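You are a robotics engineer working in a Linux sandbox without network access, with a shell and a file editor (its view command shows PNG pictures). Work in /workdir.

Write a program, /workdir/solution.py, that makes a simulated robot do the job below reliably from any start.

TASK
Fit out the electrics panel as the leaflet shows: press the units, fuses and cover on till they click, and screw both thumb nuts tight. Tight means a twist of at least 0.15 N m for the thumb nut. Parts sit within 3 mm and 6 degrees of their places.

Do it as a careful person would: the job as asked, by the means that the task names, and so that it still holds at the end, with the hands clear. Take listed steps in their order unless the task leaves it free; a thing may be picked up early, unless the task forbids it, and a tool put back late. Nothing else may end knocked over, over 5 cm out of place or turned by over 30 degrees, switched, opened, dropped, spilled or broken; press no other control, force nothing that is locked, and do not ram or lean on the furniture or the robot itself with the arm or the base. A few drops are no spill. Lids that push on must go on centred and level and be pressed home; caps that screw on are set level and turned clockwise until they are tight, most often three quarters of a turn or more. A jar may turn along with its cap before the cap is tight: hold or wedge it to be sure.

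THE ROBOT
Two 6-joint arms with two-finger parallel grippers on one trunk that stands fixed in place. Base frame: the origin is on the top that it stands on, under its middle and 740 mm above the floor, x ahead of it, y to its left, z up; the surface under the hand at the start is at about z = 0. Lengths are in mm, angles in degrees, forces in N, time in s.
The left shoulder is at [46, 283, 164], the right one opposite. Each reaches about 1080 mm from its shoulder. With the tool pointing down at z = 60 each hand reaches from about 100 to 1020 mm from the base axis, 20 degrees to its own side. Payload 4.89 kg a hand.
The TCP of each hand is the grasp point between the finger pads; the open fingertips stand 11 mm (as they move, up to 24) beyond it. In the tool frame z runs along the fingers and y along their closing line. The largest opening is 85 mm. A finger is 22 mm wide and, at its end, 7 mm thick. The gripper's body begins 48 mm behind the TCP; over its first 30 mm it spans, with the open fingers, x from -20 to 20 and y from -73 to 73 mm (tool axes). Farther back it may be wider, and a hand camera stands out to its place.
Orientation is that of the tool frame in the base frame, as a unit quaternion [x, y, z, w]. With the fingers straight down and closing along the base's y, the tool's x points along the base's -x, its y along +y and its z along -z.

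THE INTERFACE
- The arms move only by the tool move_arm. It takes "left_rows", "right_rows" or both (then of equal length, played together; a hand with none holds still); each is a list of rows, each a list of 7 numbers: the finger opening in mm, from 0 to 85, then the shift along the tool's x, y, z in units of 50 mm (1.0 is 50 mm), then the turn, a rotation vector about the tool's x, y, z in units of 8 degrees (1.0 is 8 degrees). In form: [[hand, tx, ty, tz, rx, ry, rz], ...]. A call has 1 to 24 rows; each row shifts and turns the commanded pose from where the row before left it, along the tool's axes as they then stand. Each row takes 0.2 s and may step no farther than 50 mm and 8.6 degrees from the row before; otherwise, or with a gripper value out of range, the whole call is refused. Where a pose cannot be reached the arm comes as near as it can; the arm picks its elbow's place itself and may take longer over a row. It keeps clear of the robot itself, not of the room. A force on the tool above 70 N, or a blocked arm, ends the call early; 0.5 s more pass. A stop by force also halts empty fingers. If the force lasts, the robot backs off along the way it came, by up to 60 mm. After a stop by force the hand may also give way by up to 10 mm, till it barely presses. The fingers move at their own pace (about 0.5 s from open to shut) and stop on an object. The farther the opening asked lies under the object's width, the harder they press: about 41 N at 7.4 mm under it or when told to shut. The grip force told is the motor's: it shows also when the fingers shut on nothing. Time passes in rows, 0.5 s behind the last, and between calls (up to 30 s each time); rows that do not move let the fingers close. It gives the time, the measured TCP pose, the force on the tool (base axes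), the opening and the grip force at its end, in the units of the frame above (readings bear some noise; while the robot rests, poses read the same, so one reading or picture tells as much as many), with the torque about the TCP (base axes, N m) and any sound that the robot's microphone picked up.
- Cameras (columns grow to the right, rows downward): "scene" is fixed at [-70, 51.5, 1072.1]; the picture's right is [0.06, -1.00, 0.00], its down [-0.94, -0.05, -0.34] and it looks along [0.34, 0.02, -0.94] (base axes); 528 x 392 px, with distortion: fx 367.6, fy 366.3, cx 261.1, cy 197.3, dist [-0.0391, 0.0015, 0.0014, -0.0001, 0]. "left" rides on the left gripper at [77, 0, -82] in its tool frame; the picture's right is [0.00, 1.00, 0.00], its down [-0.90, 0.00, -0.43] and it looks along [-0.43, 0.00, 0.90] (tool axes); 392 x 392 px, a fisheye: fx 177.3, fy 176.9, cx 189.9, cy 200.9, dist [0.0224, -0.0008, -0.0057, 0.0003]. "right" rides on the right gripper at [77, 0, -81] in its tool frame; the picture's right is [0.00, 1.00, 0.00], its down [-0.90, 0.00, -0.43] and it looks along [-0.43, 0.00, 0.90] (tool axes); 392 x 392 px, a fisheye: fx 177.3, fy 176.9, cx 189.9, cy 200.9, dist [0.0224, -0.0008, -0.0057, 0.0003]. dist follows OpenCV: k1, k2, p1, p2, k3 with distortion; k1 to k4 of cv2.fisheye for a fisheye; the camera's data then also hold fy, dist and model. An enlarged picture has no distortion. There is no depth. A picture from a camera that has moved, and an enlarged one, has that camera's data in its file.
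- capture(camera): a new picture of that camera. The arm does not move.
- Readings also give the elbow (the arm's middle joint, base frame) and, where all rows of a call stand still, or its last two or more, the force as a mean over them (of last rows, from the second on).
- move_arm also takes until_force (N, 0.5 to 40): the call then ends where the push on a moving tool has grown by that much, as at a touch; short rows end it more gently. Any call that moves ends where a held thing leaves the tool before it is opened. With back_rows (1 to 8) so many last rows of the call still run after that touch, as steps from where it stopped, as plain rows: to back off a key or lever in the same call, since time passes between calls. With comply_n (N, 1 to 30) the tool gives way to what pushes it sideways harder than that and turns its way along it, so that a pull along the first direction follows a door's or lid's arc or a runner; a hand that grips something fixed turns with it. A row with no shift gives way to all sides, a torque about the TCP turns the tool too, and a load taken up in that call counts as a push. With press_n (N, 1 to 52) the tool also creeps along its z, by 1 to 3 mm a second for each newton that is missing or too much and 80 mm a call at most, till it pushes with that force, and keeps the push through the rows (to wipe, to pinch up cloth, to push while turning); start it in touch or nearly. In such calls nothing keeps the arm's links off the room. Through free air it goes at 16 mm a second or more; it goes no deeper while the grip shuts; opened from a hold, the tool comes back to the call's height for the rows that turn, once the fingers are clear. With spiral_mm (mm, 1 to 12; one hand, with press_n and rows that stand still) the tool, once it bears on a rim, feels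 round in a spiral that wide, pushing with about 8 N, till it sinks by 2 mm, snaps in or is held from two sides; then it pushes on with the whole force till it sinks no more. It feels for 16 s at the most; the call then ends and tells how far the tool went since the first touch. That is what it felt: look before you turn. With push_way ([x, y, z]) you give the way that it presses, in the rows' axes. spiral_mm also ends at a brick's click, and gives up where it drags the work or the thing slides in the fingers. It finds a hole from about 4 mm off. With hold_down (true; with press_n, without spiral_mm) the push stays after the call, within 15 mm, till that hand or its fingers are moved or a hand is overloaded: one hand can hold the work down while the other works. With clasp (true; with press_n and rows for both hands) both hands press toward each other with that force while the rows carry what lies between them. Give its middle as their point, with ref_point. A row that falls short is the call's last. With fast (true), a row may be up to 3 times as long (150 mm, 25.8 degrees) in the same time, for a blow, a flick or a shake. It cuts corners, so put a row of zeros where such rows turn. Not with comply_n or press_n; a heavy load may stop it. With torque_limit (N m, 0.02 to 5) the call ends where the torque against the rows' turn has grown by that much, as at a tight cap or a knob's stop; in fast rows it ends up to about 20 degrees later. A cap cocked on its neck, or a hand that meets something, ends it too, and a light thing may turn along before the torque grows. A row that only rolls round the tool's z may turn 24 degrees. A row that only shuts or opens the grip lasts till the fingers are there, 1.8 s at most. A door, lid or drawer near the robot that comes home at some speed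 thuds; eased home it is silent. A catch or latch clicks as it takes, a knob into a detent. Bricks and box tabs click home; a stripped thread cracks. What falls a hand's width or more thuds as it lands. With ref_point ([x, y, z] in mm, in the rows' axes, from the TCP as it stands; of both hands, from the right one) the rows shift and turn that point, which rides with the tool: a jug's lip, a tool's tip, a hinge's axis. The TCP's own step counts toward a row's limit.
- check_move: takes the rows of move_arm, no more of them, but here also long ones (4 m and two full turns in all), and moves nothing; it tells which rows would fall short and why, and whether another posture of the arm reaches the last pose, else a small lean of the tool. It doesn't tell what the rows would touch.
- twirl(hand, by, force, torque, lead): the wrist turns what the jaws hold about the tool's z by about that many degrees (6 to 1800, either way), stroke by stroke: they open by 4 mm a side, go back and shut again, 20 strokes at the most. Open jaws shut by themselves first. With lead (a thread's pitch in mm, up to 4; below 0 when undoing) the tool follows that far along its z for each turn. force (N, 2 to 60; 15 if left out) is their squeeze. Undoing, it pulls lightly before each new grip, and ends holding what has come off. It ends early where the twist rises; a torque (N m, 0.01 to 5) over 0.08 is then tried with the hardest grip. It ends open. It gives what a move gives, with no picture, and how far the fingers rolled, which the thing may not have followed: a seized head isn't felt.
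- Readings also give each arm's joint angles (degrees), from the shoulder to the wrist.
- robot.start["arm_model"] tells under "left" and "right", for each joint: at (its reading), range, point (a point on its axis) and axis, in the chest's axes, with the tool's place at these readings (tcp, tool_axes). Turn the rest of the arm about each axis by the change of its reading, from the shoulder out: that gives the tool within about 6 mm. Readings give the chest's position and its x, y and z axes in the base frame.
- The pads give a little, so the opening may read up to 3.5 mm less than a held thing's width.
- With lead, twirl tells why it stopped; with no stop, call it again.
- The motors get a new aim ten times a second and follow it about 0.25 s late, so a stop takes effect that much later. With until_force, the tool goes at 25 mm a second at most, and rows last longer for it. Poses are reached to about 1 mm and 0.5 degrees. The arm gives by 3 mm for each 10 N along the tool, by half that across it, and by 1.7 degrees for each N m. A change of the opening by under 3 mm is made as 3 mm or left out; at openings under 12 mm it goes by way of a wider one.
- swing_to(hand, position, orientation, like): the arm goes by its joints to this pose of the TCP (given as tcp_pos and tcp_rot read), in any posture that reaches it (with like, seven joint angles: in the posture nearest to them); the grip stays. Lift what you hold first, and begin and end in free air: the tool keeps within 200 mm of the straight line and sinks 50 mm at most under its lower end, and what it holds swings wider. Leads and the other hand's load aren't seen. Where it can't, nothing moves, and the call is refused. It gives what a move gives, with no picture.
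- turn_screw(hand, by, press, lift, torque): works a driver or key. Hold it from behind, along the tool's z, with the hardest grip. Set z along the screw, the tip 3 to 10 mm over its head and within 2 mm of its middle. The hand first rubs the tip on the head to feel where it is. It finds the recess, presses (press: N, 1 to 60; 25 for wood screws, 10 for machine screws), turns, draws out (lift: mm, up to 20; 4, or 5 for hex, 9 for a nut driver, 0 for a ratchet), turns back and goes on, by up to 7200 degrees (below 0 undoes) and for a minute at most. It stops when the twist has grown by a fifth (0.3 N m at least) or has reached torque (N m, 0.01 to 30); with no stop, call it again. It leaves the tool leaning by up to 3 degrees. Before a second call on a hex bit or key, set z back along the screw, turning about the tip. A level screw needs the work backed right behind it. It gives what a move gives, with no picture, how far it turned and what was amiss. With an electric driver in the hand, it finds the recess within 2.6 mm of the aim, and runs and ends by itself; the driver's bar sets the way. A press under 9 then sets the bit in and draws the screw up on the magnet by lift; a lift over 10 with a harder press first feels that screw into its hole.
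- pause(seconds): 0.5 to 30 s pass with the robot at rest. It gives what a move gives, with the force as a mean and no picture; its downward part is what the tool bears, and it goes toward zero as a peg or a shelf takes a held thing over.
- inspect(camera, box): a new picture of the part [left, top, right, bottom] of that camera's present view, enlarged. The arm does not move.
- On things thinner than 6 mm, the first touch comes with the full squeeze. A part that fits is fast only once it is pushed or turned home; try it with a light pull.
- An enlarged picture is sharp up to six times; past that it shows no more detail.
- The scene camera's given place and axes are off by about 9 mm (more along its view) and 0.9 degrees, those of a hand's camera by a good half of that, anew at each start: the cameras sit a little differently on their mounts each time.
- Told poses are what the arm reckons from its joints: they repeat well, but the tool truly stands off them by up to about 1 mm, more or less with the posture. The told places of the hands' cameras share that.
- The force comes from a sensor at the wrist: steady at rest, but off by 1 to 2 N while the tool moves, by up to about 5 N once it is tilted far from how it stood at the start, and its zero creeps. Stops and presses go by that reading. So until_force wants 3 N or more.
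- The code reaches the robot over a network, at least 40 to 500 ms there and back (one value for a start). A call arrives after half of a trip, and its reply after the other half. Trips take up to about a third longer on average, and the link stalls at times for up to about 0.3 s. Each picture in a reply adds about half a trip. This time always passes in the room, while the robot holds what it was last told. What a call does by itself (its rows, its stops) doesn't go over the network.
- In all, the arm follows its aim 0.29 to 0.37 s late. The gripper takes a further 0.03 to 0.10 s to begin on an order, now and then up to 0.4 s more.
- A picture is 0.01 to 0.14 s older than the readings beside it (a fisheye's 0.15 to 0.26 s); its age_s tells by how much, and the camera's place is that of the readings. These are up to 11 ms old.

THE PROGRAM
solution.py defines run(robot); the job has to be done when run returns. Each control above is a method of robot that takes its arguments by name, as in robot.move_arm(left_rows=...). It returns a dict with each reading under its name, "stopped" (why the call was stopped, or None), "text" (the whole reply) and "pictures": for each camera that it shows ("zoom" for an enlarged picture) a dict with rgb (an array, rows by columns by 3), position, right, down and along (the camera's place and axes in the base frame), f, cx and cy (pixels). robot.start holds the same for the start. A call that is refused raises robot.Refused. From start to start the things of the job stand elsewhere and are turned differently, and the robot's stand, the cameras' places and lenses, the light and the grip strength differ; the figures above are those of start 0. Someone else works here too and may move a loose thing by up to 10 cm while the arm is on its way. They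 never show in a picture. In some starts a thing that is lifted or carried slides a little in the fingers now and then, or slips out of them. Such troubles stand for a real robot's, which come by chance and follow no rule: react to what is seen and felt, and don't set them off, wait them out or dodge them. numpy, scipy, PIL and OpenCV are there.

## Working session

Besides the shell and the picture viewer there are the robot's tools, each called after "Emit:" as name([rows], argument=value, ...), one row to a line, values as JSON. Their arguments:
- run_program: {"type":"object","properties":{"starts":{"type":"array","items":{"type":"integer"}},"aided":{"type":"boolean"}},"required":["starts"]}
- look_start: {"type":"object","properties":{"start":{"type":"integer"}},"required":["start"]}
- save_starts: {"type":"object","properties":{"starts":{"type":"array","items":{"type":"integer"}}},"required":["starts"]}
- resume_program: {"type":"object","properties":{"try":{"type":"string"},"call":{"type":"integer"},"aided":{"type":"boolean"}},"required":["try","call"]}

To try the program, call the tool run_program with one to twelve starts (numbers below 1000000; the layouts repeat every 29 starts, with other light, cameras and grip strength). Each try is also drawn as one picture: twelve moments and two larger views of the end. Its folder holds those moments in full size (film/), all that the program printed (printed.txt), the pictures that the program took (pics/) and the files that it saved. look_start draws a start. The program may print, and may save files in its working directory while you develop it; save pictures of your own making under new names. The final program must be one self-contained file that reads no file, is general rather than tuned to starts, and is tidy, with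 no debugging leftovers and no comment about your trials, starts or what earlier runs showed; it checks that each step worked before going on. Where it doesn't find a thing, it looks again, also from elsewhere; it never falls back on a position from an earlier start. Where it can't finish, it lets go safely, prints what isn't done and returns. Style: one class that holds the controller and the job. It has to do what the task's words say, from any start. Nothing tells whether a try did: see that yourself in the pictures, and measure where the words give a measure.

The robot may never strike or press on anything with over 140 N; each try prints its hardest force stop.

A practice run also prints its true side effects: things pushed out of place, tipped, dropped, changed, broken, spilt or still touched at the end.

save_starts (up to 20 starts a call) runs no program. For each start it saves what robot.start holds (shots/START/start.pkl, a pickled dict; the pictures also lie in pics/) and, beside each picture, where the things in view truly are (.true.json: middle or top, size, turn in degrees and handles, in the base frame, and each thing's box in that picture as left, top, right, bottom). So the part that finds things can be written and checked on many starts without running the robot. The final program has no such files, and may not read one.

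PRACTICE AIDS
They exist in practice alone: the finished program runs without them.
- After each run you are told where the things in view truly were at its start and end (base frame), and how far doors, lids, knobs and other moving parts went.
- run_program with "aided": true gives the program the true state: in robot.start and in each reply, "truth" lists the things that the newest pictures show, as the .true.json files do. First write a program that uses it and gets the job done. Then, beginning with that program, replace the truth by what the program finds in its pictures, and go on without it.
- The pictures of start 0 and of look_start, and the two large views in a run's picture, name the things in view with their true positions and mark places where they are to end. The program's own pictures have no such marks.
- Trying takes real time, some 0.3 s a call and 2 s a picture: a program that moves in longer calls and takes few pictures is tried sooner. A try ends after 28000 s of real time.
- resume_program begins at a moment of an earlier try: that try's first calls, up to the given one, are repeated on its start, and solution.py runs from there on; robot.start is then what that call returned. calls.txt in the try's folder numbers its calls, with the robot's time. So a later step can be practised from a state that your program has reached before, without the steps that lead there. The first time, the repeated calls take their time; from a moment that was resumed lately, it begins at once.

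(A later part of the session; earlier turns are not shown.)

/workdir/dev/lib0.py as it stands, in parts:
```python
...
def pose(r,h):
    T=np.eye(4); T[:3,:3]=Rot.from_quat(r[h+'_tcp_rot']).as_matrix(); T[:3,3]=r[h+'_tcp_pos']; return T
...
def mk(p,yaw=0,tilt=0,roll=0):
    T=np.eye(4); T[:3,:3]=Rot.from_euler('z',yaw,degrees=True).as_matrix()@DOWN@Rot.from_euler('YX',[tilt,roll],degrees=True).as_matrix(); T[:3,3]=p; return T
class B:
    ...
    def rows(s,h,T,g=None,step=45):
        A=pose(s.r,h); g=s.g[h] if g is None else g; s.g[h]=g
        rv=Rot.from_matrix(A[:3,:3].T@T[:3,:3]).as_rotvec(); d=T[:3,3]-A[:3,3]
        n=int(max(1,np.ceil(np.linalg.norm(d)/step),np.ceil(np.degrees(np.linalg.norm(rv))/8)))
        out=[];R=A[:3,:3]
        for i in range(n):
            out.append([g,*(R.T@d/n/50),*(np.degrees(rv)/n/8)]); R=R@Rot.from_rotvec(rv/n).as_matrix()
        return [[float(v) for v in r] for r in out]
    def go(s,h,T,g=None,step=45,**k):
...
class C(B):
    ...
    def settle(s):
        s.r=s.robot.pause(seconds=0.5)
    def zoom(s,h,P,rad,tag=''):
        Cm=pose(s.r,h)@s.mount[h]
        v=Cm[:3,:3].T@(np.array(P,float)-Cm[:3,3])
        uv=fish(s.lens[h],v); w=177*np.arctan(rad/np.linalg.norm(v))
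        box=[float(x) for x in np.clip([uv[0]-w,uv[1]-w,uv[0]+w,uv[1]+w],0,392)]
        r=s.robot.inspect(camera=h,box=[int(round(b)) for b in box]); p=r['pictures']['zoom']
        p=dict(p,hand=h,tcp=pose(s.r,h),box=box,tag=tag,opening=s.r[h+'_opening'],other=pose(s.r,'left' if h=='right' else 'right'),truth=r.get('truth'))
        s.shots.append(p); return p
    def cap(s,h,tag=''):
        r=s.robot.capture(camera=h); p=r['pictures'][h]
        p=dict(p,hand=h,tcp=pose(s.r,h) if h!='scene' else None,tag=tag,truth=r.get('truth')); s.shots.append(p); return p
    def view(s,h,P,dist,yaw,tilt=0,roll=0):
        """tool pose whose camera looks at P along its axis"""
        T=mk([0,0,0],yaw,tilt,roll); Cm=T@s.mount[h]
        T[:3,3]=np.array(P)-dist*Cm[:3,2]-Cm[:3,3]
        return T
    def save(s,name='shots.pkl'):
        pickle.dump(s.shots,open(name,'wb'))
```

View /workdir/dev/a.png

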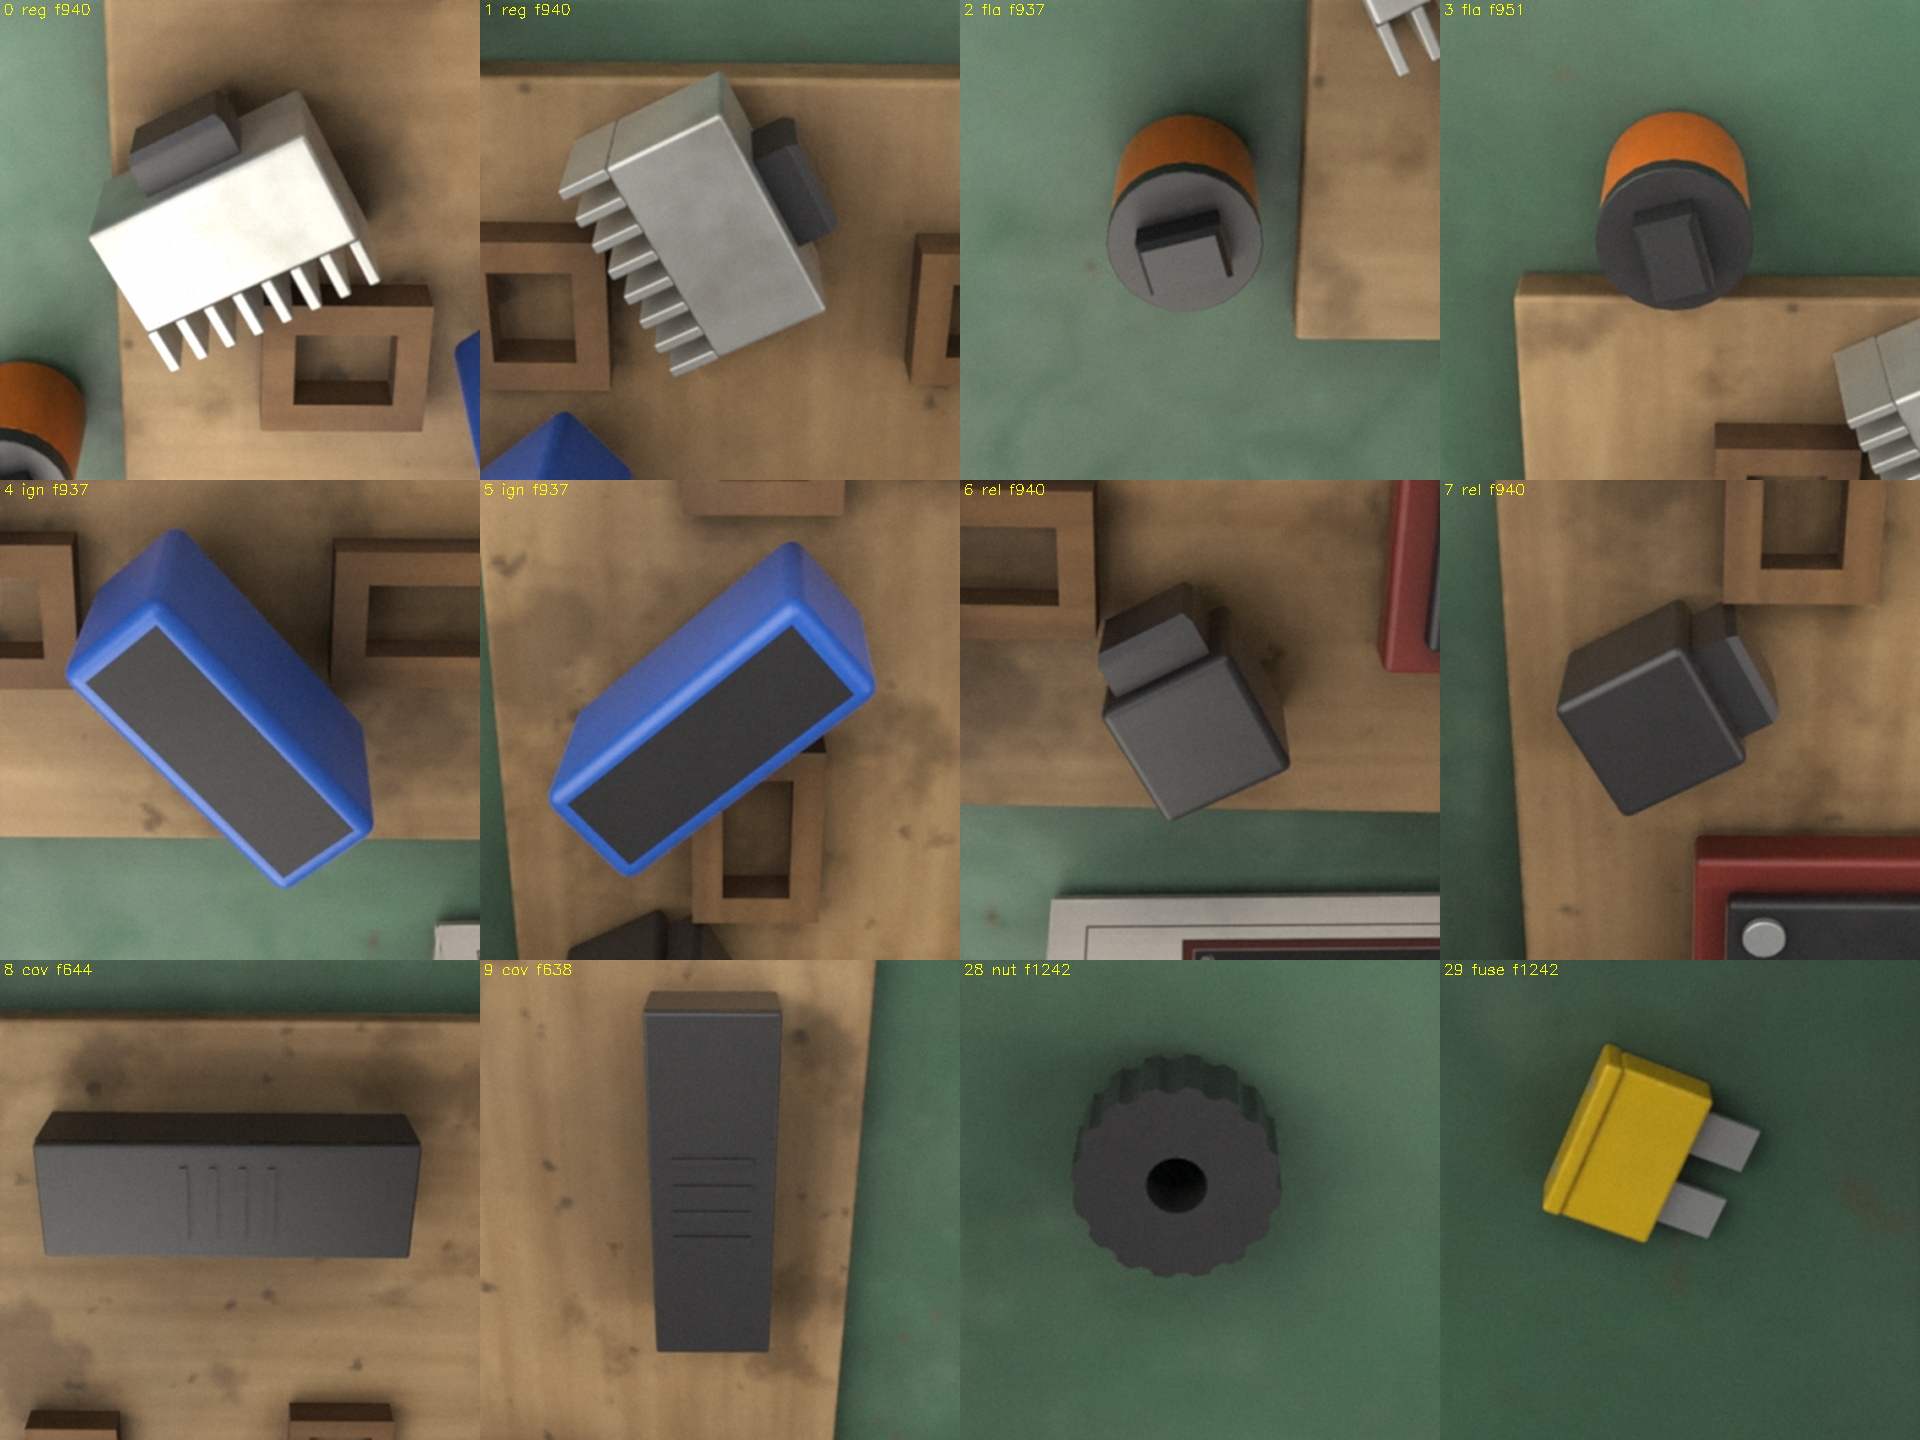

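View /workdir/dev/b.png

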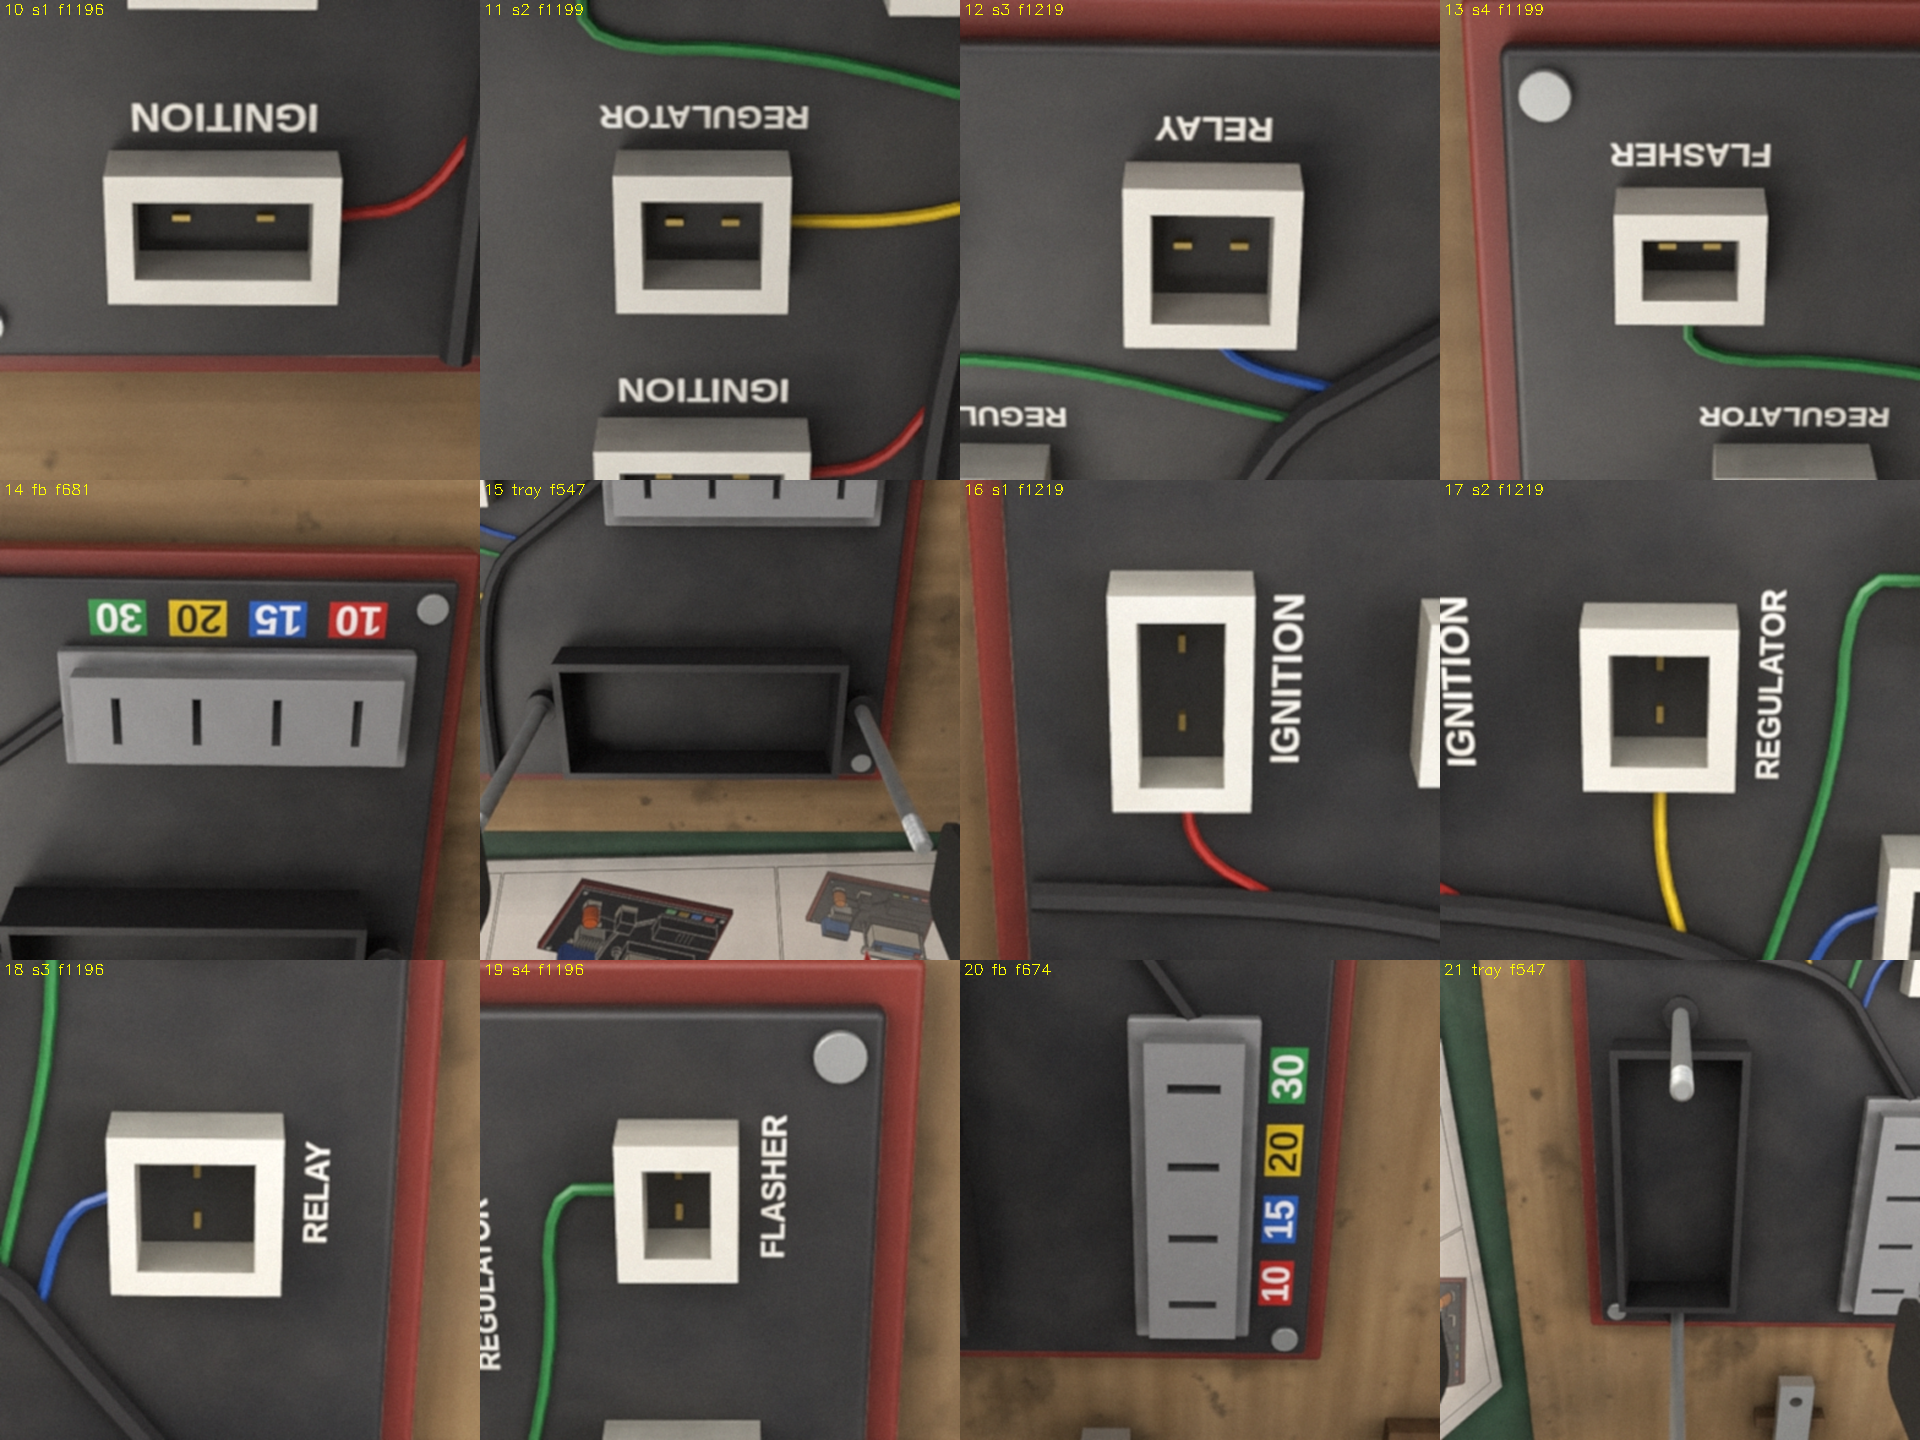

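View /workdir/dev/m2.png

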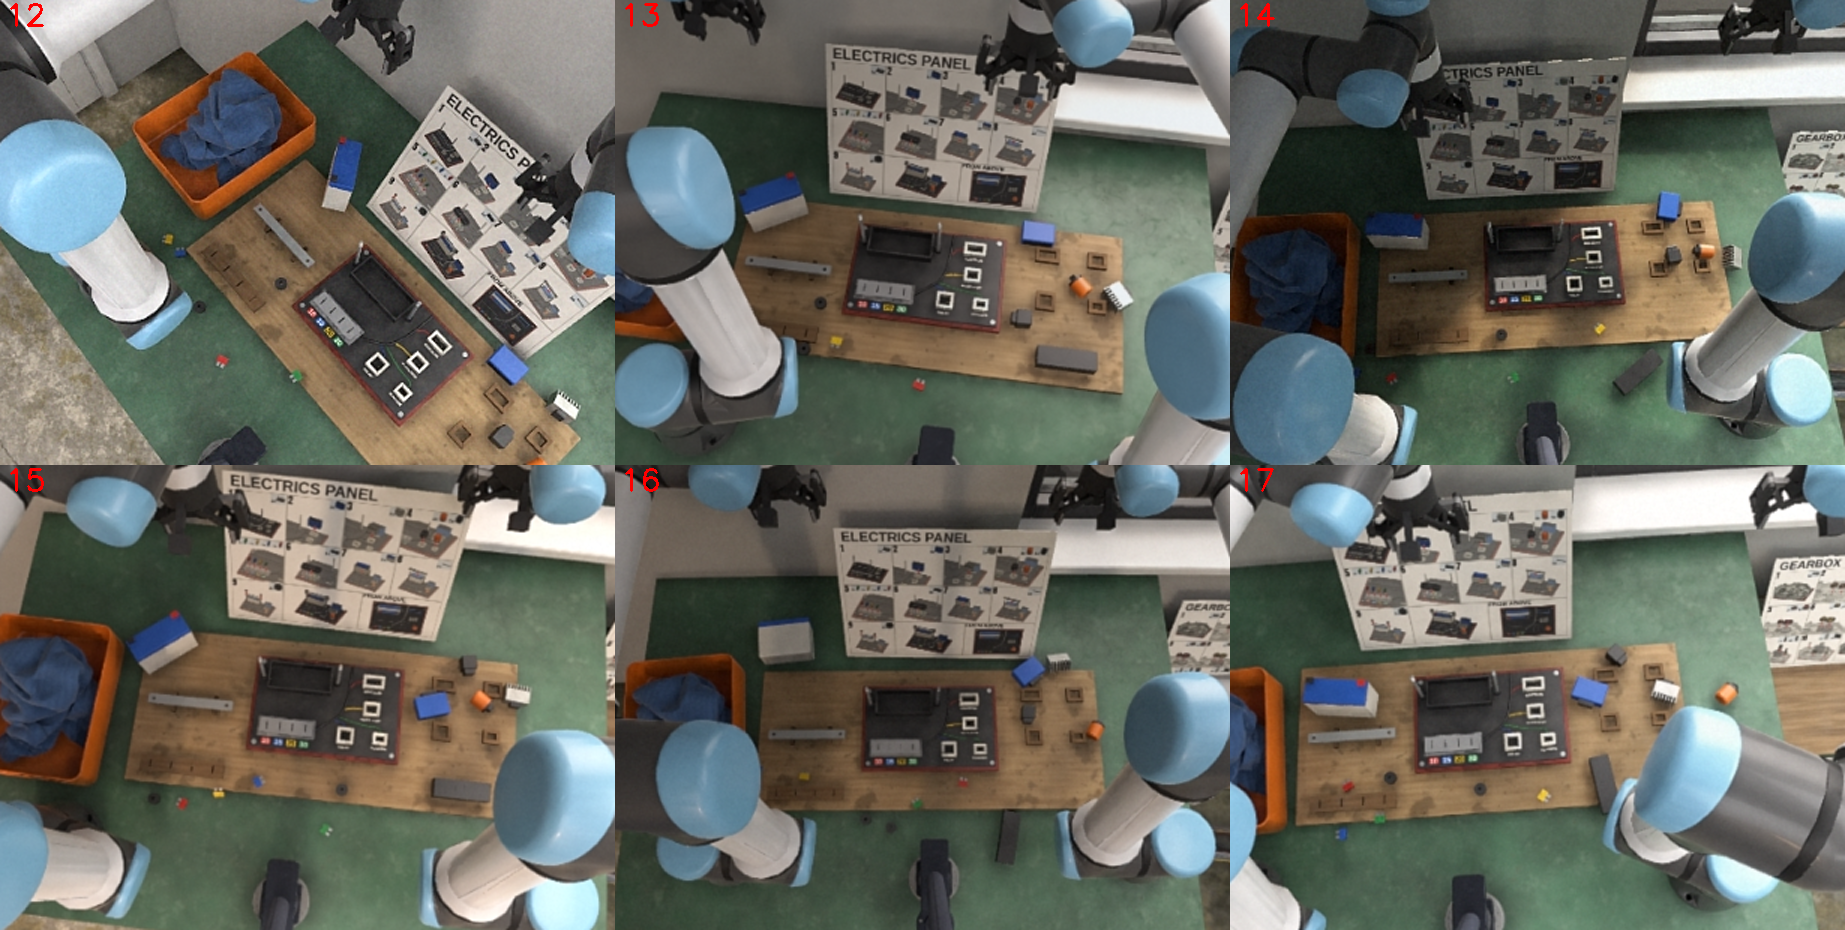

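View /workdir/dev/m3.png

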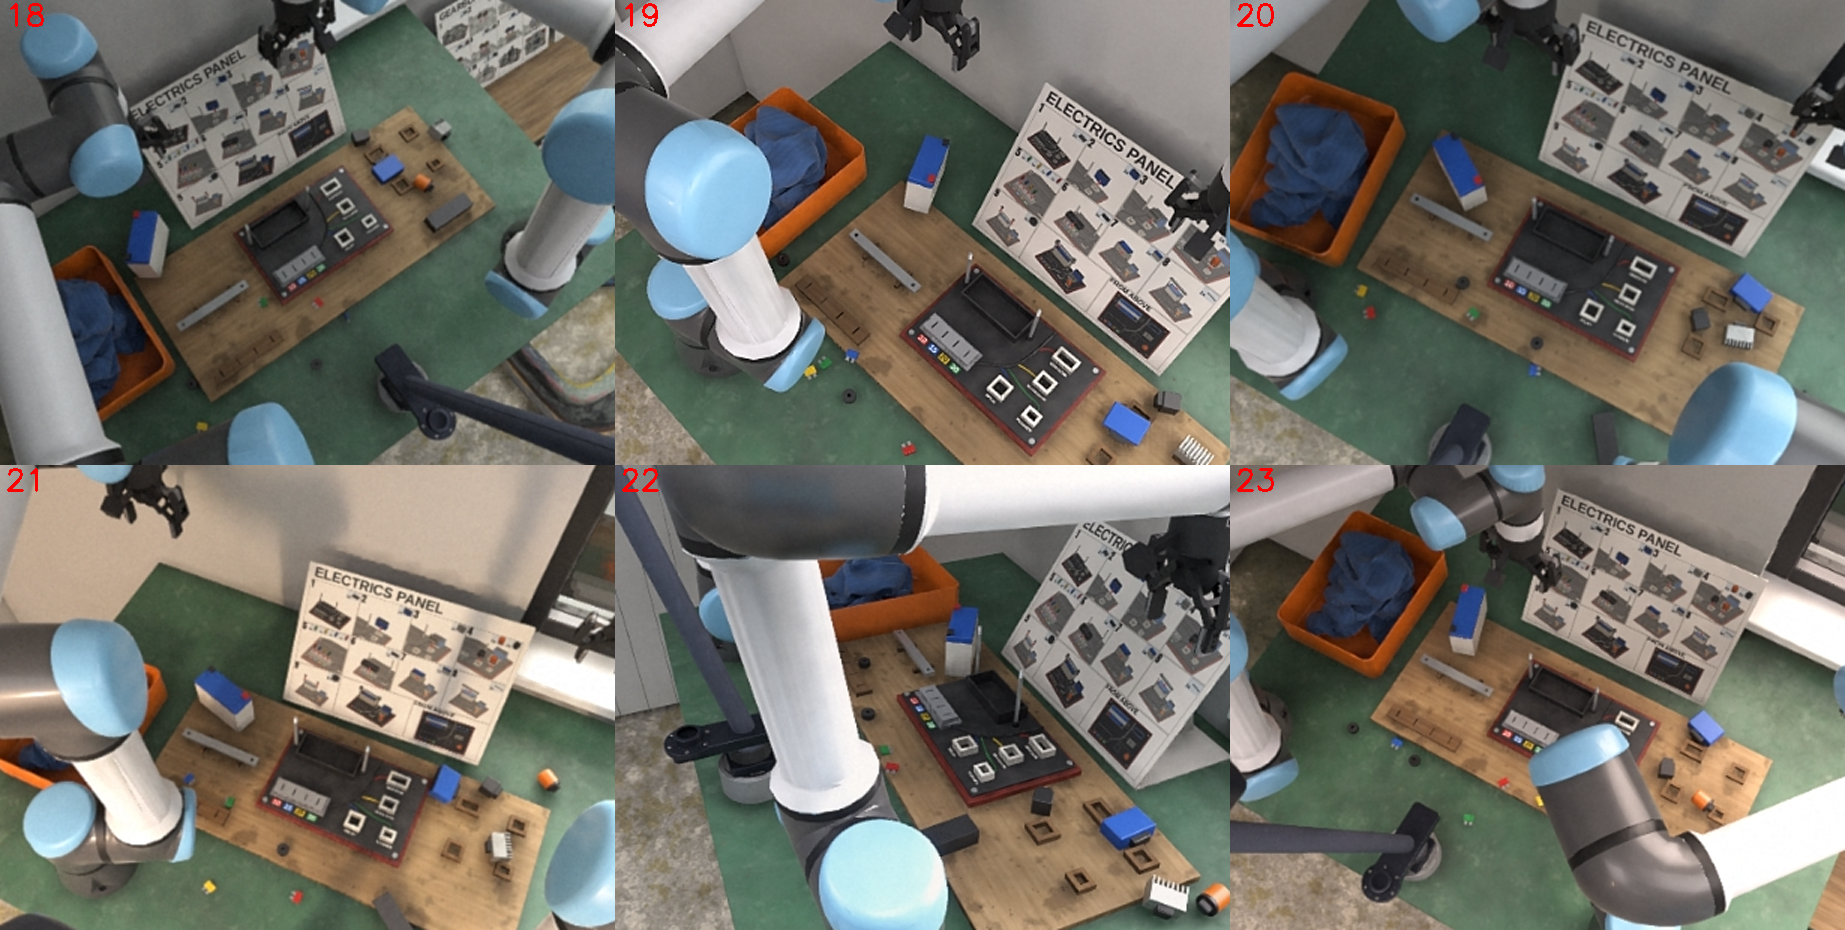

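View /workdir/dev/m4.png

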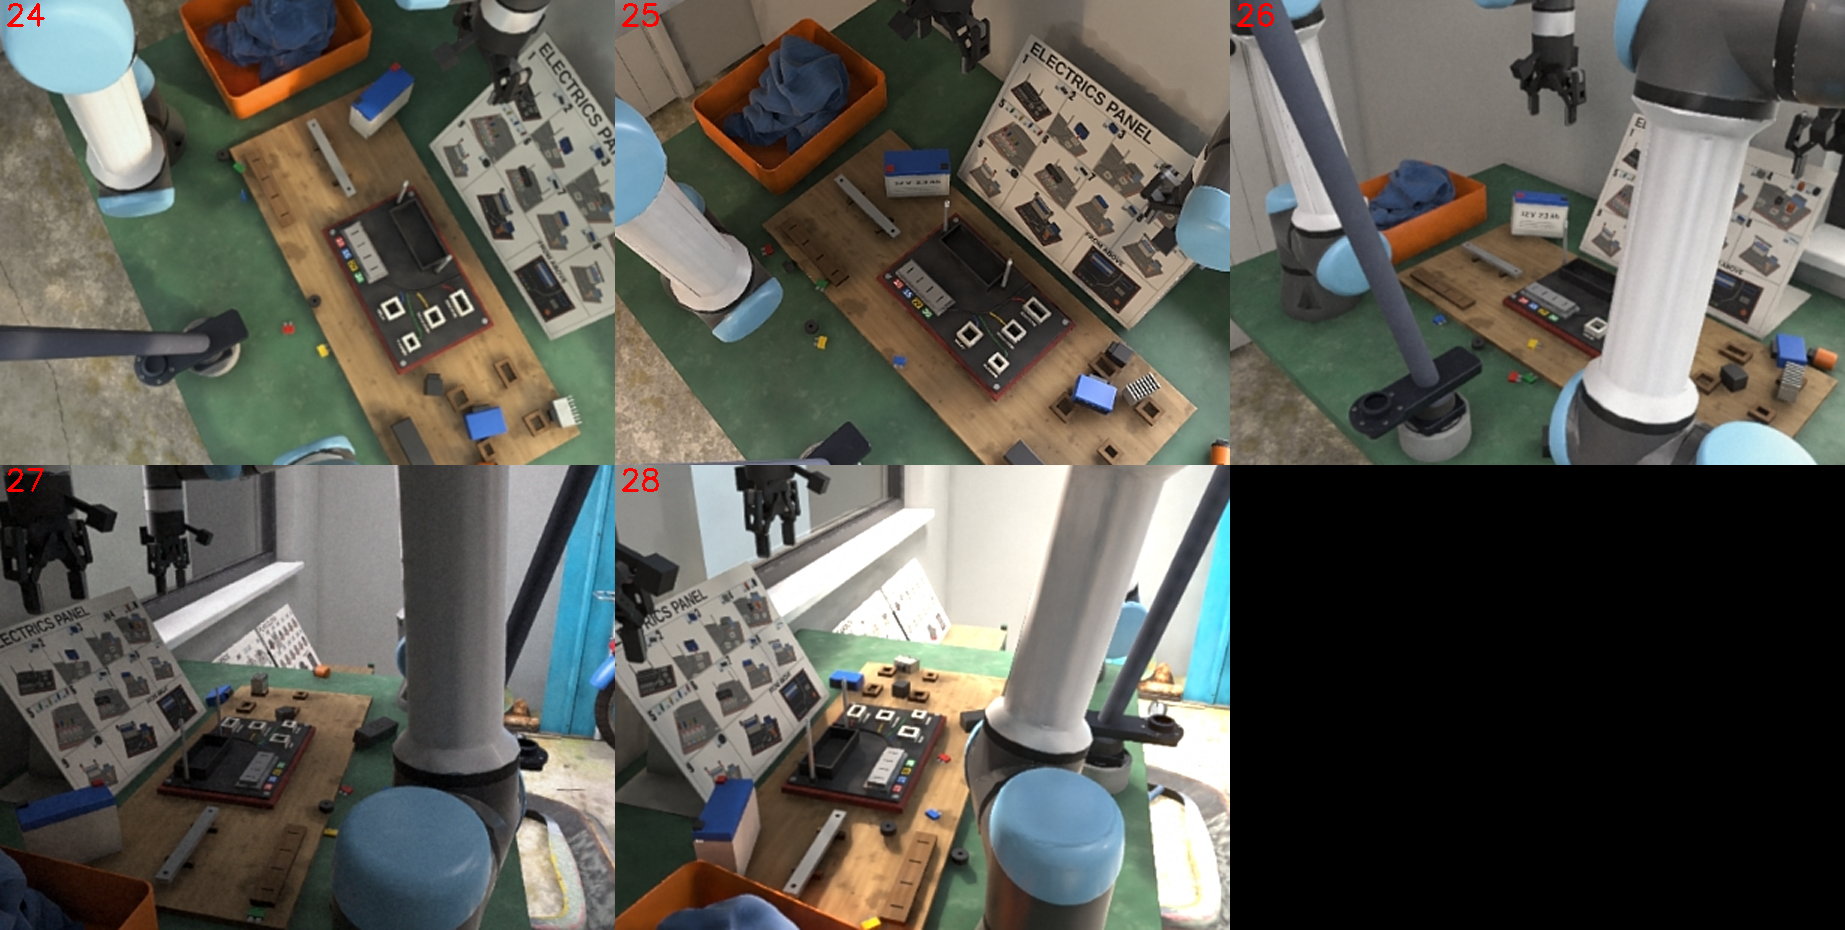

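```bash
cd /workdir; cat > dev/kin.py <<'E'
import numpy as np
from scipy.spatial.transform import Rotation as Rot
# ideal UR geometry, left arm; right arm is its mirror image in y
BASE=np.array([60.,420.,163.9]); A2=425.; A3=392.; D4=134.; D5=100.; D6=242.
LIM=np.array([[-170,170],[-95,112],[2,164],[-66,273],[-170,170],[-175,175.]])
M=np.diag([1.,-1,1,1])
def rv(a,deg): return Rot.from_rotvec(np.asarray(a,float)*np.radians(deg)).as_matrix()
def fk(h,q):
    q1,q2,q3,q4,q5,q6=np.radians(q)
    e=np.array([np.cos(q1),-np.sin(q1),0]); l=np.array([np.sin(q1),np.cos(q1),0]); Z=np.array([0,0,1.])
    el=BASE+A2*(np.sin(q2)*e+np.cos(q2)*Z); w1=el+A3*(np.sin(q2+q3)*e+np.cos(q2+q3)*Z)
    ph=q2+q3-q4; a=np.cos(ph)*e-np.sin(ph)*Z; up=np.sin(ph)*e+np.cos(ph)*Z
    w2=w1-D4*l; w3=w2+D5*a
    z=-np.cos(q5)*l-np.sin(q5)*up
    x0=-a; y0=np.cross(z,x0)
    x=np.cos(q6)*x0-np.sin(q6)*y0
    T=np.eye(4); T[:3,0]=x; T[:3,1]=np.cross(z,x); T[:3,2]=z; T[:3,3]=w3+D6*z
    return M@T@M if h=='right' else T
def ik(h,T):
    if h=='right': T=M@T@M
    x,z=T[:3,0],T[:3,2]; w3=T[:3,3]-D6*z-BASE; Z=np.array([0,0,1.])
    r=np.hypot(w3[0],w3[1]); out=[]
    if r<D4: return out
    for s1 in (1,-1):
        be=np.arctan2(w3[1],w3[0]); th=be+(np.arcsin(D4/r) if s1>0 else np.pi-np.arcsin(D4/r))
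        e=np.array([np.cos(th),np.sin(th),0]); l=np.array([-e[1],e[0],0])
        for s5 in (1,-1):
            q5=s5*np.arccos(np.clip(-z@l,-1,1))
            if abs(np.sin(q5))<1e-6: continue
            up=-(z+np.cos(q5)*l)/np.sin(q5); ph=np.arctan2(up@e,up@Z); a=np.cos(ph)*e-np.sin(ph)*Z
            w1=w3-D5*a; u,v=w1@e,w1@Z
            c=(u*u+v*v-A2*A2-A3*A3)/(2*A2*A3)
            if abs(c)>1: continue
            q3=np.arccos(c); q2=np.arctan2(u,v)-np.arctan2(A3*np.sin(q3),A2+A3*c)
            q6=np.arctan2(-x@np.cross(z,-a),-x@a)
            q=np.degrees([-th,q2,q3,q2+q3-ph,q5,q6]); mid=LIM.mean(1); q=(q-mid+180)%360-180+mid
            if (q>=LIM[:,0]).all() and (q<=LIM[:,1]).all(): out.append(q)
    return out
def q_of(r,h): return np.delete(np.array(r[h+'_joint angles'],float),2)
if __name__=='__main__':
    import pickle
    for s in range(0,29,4):
        d=pickle.load(open(f'/workdir/shots/{s}/start.pkl','rb'))
        for h in('left','right'):
            q=q_of(d,h); T=fk(h,q); R=Rot.from_quat(d[h+'_tcp_rot']).as_matrix()
            print(s,h,np.round(T[:3,3]-d[h+'_tcp_pos'],1),np.round(np.degrees(Rot.from_matrix(R.T@T[:3,:3]).as_rotvec()),2),q,[np.round(a) for a in ik(h,T)][:2],d['arm_model'][h]['point'][0],d['chest position'])
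E
python3 dev/kin.py
```

```text
0 left [0.1 0.2 0.3] [ 0.  0. -0.] [ 5.6  4.6 88.2 92.8 90.   5.6] [array([ 6.,  5., 88., 93., 90.,  6.]), array([   6.,   34.,   49.,  262.,  -90., -174.])] [60.0, 420.0, 0.0] [0.1, -0.0, 163.9]
0 right [ 0.1 -0.1  0.8] [-0.03 -0.12  0.  ] [ 1.7  5.3 84.5 89.8 90.2  1.7] [array([ 2.,  5., 84., 90., 90.,  2.]), array([-150.,  -77.,   43.,  -34.,   90., -150.])] [60.0, -420.0, 0.0] [0.1, -0.0, 163.9]
4 left [ 0.5  0.2 -0.2] [ 0.    0.   -0.01] [11.6  2.  88.7 90.7 90.  11.5] [array([12.,  2., 89., 91., 90., 12.]), array([  12.,   31.,   51.,  262.,  -90., -168.])] [60.0, 420.0, 0.0] [-0.1, -0.1, 164.2]
4 right [-0.2  0.3 -0. ] [-0.   0.  -0.1] [-1.3  3.4 88.7 92.1 90.  -1.4] [array([-1.,  3., 89., 92., 90., -1.]), array([-152.,  -80.,   50.,  -30.,   90., -152.])] [60.0, -420.0, 0.0] [-0.1, -0.1, 164.2]
8 left [-0.2  0.6 -0.4] [ 0.   -0.   -0.01] [-9.5 13.5 81.8 95.3 90.  -9.6] [array([-10.,  14.,  82.,  95.,  90., -10.]), array([-10.,  46.,  32., 258., -90., 170.])] [60.0, 420.0, 0.0] [-0.0, 0.0, 164.1]
8 right [-0.6  0.5 -0.7] [ 0.04  0.12 -0.11] [ 14.1   5.8  96.5 102.2  89.9  14.1] [array([ 14.,   6.,  96., 102.,  90.,  14.]), array([  14.,   33.,   59.,  272.,  -90., -166.])] [60.0, -420.0, 0.0] [-0.0, 0.0, 164.1]
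12 left [-0.2  0.2 -0.4] [ 0.01 -0.01 -0.11] [-3.2  1.8 89.5 91.2 90.  -3.2] [array([-3.,  2., 90., 91., 90., -3.]), array([-153.,  -80.,   52.,  -28.,   90., -153.])] [60.0, 420.0, 0.0] [0.1, -0.0, 164.0]
12 right [-0.1  0.5  0. ] [-0.  0.  0.] [22.7 14.  75.2 89.2 90.  22.7] [array([23., 14., 75., 89., 90., 23.]), array([  23.,   52.,   14.,  246.,  -90., -157.])] [60.0, -420.0, 0.0] [0.1, -0.0, 164.0]
16 left [ 0.3  0.5 -0.2] [ 0.  0. -0.] [ 3.6  8.5 80.6 89.1 90.   3.6] [array([ 4.,  8., 81., 89., 90.,  4.]), array([-149.,  -73.,   34.,  -39.,   90., -149.])] [60.0, 420.0, 0.0] [-0.1, 0.2, 164.0]
16 right [-0.1  0.3  0.4] [-0.  -0.1 -0. ] [ 0.4 14.5 84.4 99.  90.   0.4] [array([ 0., 14., 84., 99., 90.,  0.]), array([-154.,  -80.,   36.,  -45.,   90., -154.])] [60.0, -420.0, 0.0] [-0.1, 0.2, 164.0]
20 left [ 0.7 -0.1  0.1] [ 0.03  0.02 -0.11] [14.7  5.2 86.2 91.5 90.  14.7] [array([15.,  5., 86., 92., 90., 15.]), array([  15.,   35.,   45.,  260.,  -90., -165.])] [60.0, 420.0, 0.0] [0.1, -0.0, 164.0]
20 right [ 0.1  0.  -0. ] [-0.  0.  0.] [ 0.4 14.6 84.4 99.  90.   0.4] [array([ 0., 15., 84., 99., 90.,  0.]), array([-154.,  -80.,   36.,  -45.,   90., -154.])] [60.0, -420.0, 0.0] [0.1, -0.0, 164.0]
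24 left [-0.   0.  -0.5] [ 0.  0. -0.] [16.   7.2 91.4 98.6 90.  16. ] [array([16.,  7., 91., 99., 90., 16.]), array([  16.,   36.,   51.,  267.,  -90., -164.])] [60.0, 420.0, 0.0] [-0.2, 0.1, 164.0]
24 right [-0.3  0.2 -0.5] [-0.01  0.1  -0.1 ] [-6.  -1.5 99.3 97.7 90.  -6.1] [array([-6., -2., 99., 98., 90., -6.]), array([ -6.,  26.,  66., 272., -90., 174.])] [60.0, -420.0, 0.0] [-0.2, 0.1, 164.0]
28 left [ 0.2  0.3 -0.1] [-0.03  0.02 -0.03] [-18.4  -9.1 104.   95.   90.  -18.6] [array([-18.,  -9., 104.,  95.,  90., -19.]), array([-18.,  18.,  75., 273., -90., 161.])] [60.0, 420.0, 0.0] [-0.1, 0.1, 164.0]
28 right [ 0.3  0.4 -0.5] [ 0.02  0.04 -0.11] [23.7 15.2 76.4 91.6 89.9 23.7] [array([24., 15., 76., 92., 90., 24.]), array([  24.,   53.,   16.,  249.,  -90., -156.])] [60.0, -420.0, 0.0] [-0.1, 0.1, 164.0]
```

```bash
cd /workdir; cat >> dev/lib0.py <<'E'

from kin import fk,ik,q_of
def axes(z,x,p):
    z=np.array(z,float); z/=np.linalg.norm(z); x=np.array(x,float); x-=z*(x@z); x/=np.linalg.norm(x)
    T=np.eye(4); T[:3,0]=x; T[:3,1]=np.cross(z,x); T[:3,2]=z; T[:3,3]=p; return T
def shift(T,d):
    T=T.copy(); T[:3,3]+=T[:3,:3]@np.array(d,float); return T
def to_rows(A,Ts,g):
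    out=[]
    for T in Ts:
        D=np.linalg.inv(A)@T; out.append([float(g),*map(float,D[:3,3]/50),*map(float,np.degrees(Rot.from_matrix(D[:3,:3]).as_rotvec())/8)]); A=T
    return out
def goj(s,h,T,g=None):
    g=s.g[h] if g is None else g; s.g[h]=g
    q0=q_of(s.r,h); sol=[q for q in ik(h,T) if q[4]>0 and abs(q[0])<130]
    if not sol: print('NO IK',h); return
    q=min(sol,key=lambda q:np.abs(q-q0).sum())
    n=1
    while True:
        Ts=[fk(h,q0+(q-q0)*(i+1)/n) for i in range(n)]; rows=to_rows(pose(s.r,h),Ts,g); a=np.array(rows)
        if np.linalg.norm(a[:,1:4],axis=1).max()<0.98 and np.linalg.norm(a[:,4:],axis=1).max()<1.05: break
        n+=1
    for i in range(0,n,24):
        s.r=s.robot.move_arm(**{h+'_rows':rows[i:i+24]})
        if s.r['stopped']: print('STOP',s.r['stopped'],s.r['text'][:300]); break
    P=pose(s.r,h)
    print(h,'J err',np.round(P[:3,3]-T[:3,3],2),np.round(np.degrees(Rot.from_matrix(P[:3,:3].T@T[:3,:3]).as_rotvec()),2),s.r[h+'_joint angles'])
C.goj=goj
def grip(s,h,g):
    s.g[h]=g; s.r=s.robot.move_arm(**{h+'_rows':[[g,0,0,0,0,0,0]]}); print('grip',h,g,s.r[h+'_opening'],s.r[h+'_grasp_force'])
C.grip=grip
E
cat > solution.py <<'E'
import numpy as np, pickle, sys, os, time
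def run(robot):
    sys.path.insert(0,'/workdir/dev')
    from lib0 import C,mk,axes,shift,pose
    b=C(robot)
    h='left'
    b.go('right',mk([450,-400,330],0))
    for name,P,rad in [('bat',[459,393,70],85),('bar',[348,317,26],95),('hole',[348,389,26],25),('hold',[233,317,20],80)]:
        for yaw in (0,-90):
            T=b.view(h,P,280,yaw)
            if name=='hold': T=b.view(h,P,280,-90+0.3*yaw,20); 
            b.goj(h,T); b.settle(); b.zoom(h,P,rad,name)
    b.goj(h,mk([380,100,260],0,-25)); b.settle()
    for P in [(560,10,95),(540,-80,40),(540,50,40),(540,190,40),(600,150,110),(600,-100,180),(600,-10,180)]:
        b.zoom(h,P,62,'leaf')
    for yaw in (0,-60):
        b.goj(h,mk([410,130,220],yaw)); b.settle()
        b.zoom(h,[420,188,120],30,'stud'); b.zoom(h,[420,44,120],30,'stud')
    b.goj(h,mk([350,200,300],0)); b.settle()
    for g in (85,50,20,0):
        b.grip(h,g); b.settle(); b.cap(h,'own%d'%g)
    b.zoom(h,[350,200,290],30,'own')
    # gripper seen from the other hand
    H=np.array([300,0,220.])
    L=axes([0,-1,-1],[-1,0,0],H)
    R=axes([0,1,-1],[0,-1,-1],H)
    b.goj('left',shift(L,[0,0,-100]),30)
    for x in ([0,1,1],[0,-1,-1]):
        R=axes([0,1,-1],x,H)
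        b.goj('right',shift(R,[0,0,-100]),30); b.settle(); b.cap('left'); b.cap('right'); 
        r=robot.inspect(camera='scene',box=[200,120,380,260]); b.shots.append(r['pictures']['zoom'])
    b.go('right',shift(R,[0,0,-22]),18)
    for d in (70,50,40,30,20):
        b.go('left',shift(L,[0,0,-d]),30,step=10); print(d,b.r['text'][:400] if b.r['stopped'] else '', b.r['left_contact_force'])
        b.settle(); b.cap('left','d%d'%d)
    b.cap('right')
    r=robot.inspect(camera='scene',box=[230,150,330,230]); b.shots.append(r['pictures']['zoom'])
    b.save()
E
```

```text
(no output)
```

Emit:
run_program(starts=[0])

```text
start 0: the program ran to its end; ended at 90 s after 86 calls; force stops 0; side effects: none; picture: runs/007_start0/film.png
truly, at the start (base frame, mm): bike battery middle [459.0, 393.0, 58.0], turned -16.0 degrees; battery clamp bar middle [348.0, 317.0, 26.0], turned -90.0 degrees; thumb nut middle [171.0, 259.0, 7.0], turned 170.0 degrees; thumb nut middle [139.0, 91.0, 7.0], turned 59.0 degrees; red blade fuse middle [145.0, 300.0, 3.0], turned 61.0 degrees; blue blade fuse middle [194.0, 308.0, 15.0], turned 20.0 degrees; yellow blade fuse middle [110.0, 14.0, 3.0], turned 157.0 degrees; green blade fuse middle [241.0, 440.0, 3.0], turned -130.0 degrees; fuse cover middle [233.0, -210.0, 25.0], turned -90.0 degrees; ignition unit middle [448.0, -215.0, 38.0], turned 41.0 degrees; finned regulator middle [399.0, -291.0, 25.0], turned 117.0 degrees; starter relay middle [463.0, -129.0, 26.0], turned -142.0 degrees; flasher can middle [463.0, -339.0, 22.0], turned -75.0 degrees; electrics leaflet middle [617.0, 52.0, 133.0], turned -88.0 degrees; electrics panel middle [363.0, 55.0, 76.0], turned -90.0 degrees; electrics board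 middle [343.0, 55.0, 11.0], turned -90.0 degrees
truly, at the end (base frame, mm): bike battery middle [459.0, 393.0, 58.0], turned -16.0 degrees; battery clamp bar middle [348.0, 317.0, 26.0], turned -90.0 degrees; thumb nut middle [171.0, 259.0, 7.0], turned 170.0 degrees; thumb nut middle [139.0, 91.0, 7.0], turned 59.0 degrees; red blade fuse middle [145.0, 300.0, 3.0], turned 61.0 degrees; blue blade fuse middle [194.0, 308.0, 15.0], turned 20.0 degrees; yellow blade fuse middle [110.0, 14.0, 3.0], turned 157.0 degrees; green blade fuse middle [241.0, 440.0, 3.0], turned -130.0 degrees; fuse cover middle [233.0, -210.0, 25.0], turned -90.0 degrees; finned regulator middle [399.0, -291.0, 25.0], turned 117.0 degrees; starter relay middle [463.0, -129.0, 26.0], turned -142.0 degrees; electrics panel middle [363.0, 55.0, 76.0], turned -90.0 degrees; electrics board middle [343.0, 55.0, 11.0], turned -90.0 degrees; electrics leaflet middle [617.0, 52.0, 133.0], turned -88.0 degrees
right err [0.1 0.3 0. ] [0.23 0.11 0.  ] [-17.2, -17.2, 0.0, 106.9, 89.8, 89.8, -17.2]
left J err [0.31 0.41 0.06] [-0.23  0.11  0.  ] [-18.0, -21.4, 0.0, 122.8, 101.4, 89.8, -18.0]
left J err [ 1.01 -0.21  0.36] [-0.16 -0.   -0.16] [-22.0, -14.0, 0.0, 117.7, 103.6, 90.0, -112.2]
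left J err [-0.49 -0.09 -0.44] [0.11 0.   0.34] [-7.4, -37.6, 0.0, 136.8, 99.2, 90.1, -7.1]
left J err [ 0.41 -0.41  0.36] [ 0.08  0.08 -0.16] [-15.7, -31.1, 0.0, 134.3, 103.2, 89.9, -105.9]
left J err [-0.19  0.01 -0.84] [0.11 0.23 0.11] [-26.0, -42.2, 0.0, 138.3, 96.3, 89.9, -25.9]
left J err [-0.69  0.19  0.06] [-0.24  0.08  0.16] [-30.4, -32.2, 0.0, 134.6, 102.1, 90.1, -120.2]
left J err [ 0.01  1.01 -0.48] [ 0.57 -0.11  0.02] [19.2, -37.3, 0.0, 137.4, 93.7, 109.1, -69.8]
left J err [ 0.33 -0.91 -0.18] [-0.31 -0.19 -0.13] [21.2, -44.7, 0.0, 141.6, 98.7, 110.2, -96.3]
left J err [-0.3  0.9  0.6] [-0.09  0.07  0.14] [35.4, -13.7, 0.0, 123.5, 130.8, 104.1, 32.9]
left J err [-0.1  0.2  0.3] [0.11 0.11 0.  ] [22.6, -5.1, 0.0, 113.7, 108.7, 90.1, 22.6]
left J err [ 0.5 -0.2 -0.2] [-0.37 -0.18  0.1 ] [22.4, -4.8, 0.0, 113.4, 108.3, 89.9, -37.5]
left J err [ 0.   0.1 -0.1] [ 0.    0.   -0.23] [15.6, -21.1, 0.0, 113.8, 92.7, 90.0, 15.3]
grip left 85 85.2 0.1
grip left 50 50.4 0.0
grip left 20 20.4 0.1
grip left 0 0.0 29.5
left J err [-0.4  -0.01 -0.31] [ 0.23  0.17 -0.19] [10.1, -30.3, 0.0, 133.0, 112.9, 46.2, 14.1]
right J err [ 0.6  -0.29 -0.01] [ 0.09  0.1  -0.22] [10.0, -30.1, 0.0, 132.9, 112.6, 46.0, 104.2]
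right J err [ 0.4  -0.39 -0.91] [ 0.09 -0.1   0.22] [9.9, -30.0, 0.0, 132.9, 112.4, 45.9, -76.5]
right err [0.   0.86 0.84] [-0.12 -0.1   0.14] [20.8, -17.4, 0.0, 137.3, 139.5, 48.8, -61.7]
left err [-0.7 -0.2  0.4] [-0.03  0.21 -0.09] [14.4, -26.0, 0.0, 135.3, 123.6, 46.9, 20.1]
70  [1.9, -0.4, -0.2]
left err [ 0.   -0.06 -0.76] [-0.03 -0.12  0.3 ] [17.0, -22.4, 0.0, 136.3, 130.0, 47.4, 23.5]
50  [2.1, -0.6, -0.1]
left err [-0.6   0.12  0.22] [ 0.08 -0.13 -0.32] [18.3, -20.8, 0.0, 136.6, 133.0, 47.8, 24.5]
40  [2.0, -0.2, -0.3]
left err [1.2  1.29 2.29] [-0.28 -0.06  0.15] [19.1, -19.2, 0.0, 137.0, 135.9, 47.8, 26.3]
30  [-0.5, 5.8, 6.1]
left err [0.2  0.96 6.16] [-0.8   0.27 -0.24] [20.3, -17.9, 0.0, 137.5, 139.8, 47.9, 28.0]
20  [1.6, 9.5, 20.5]
```

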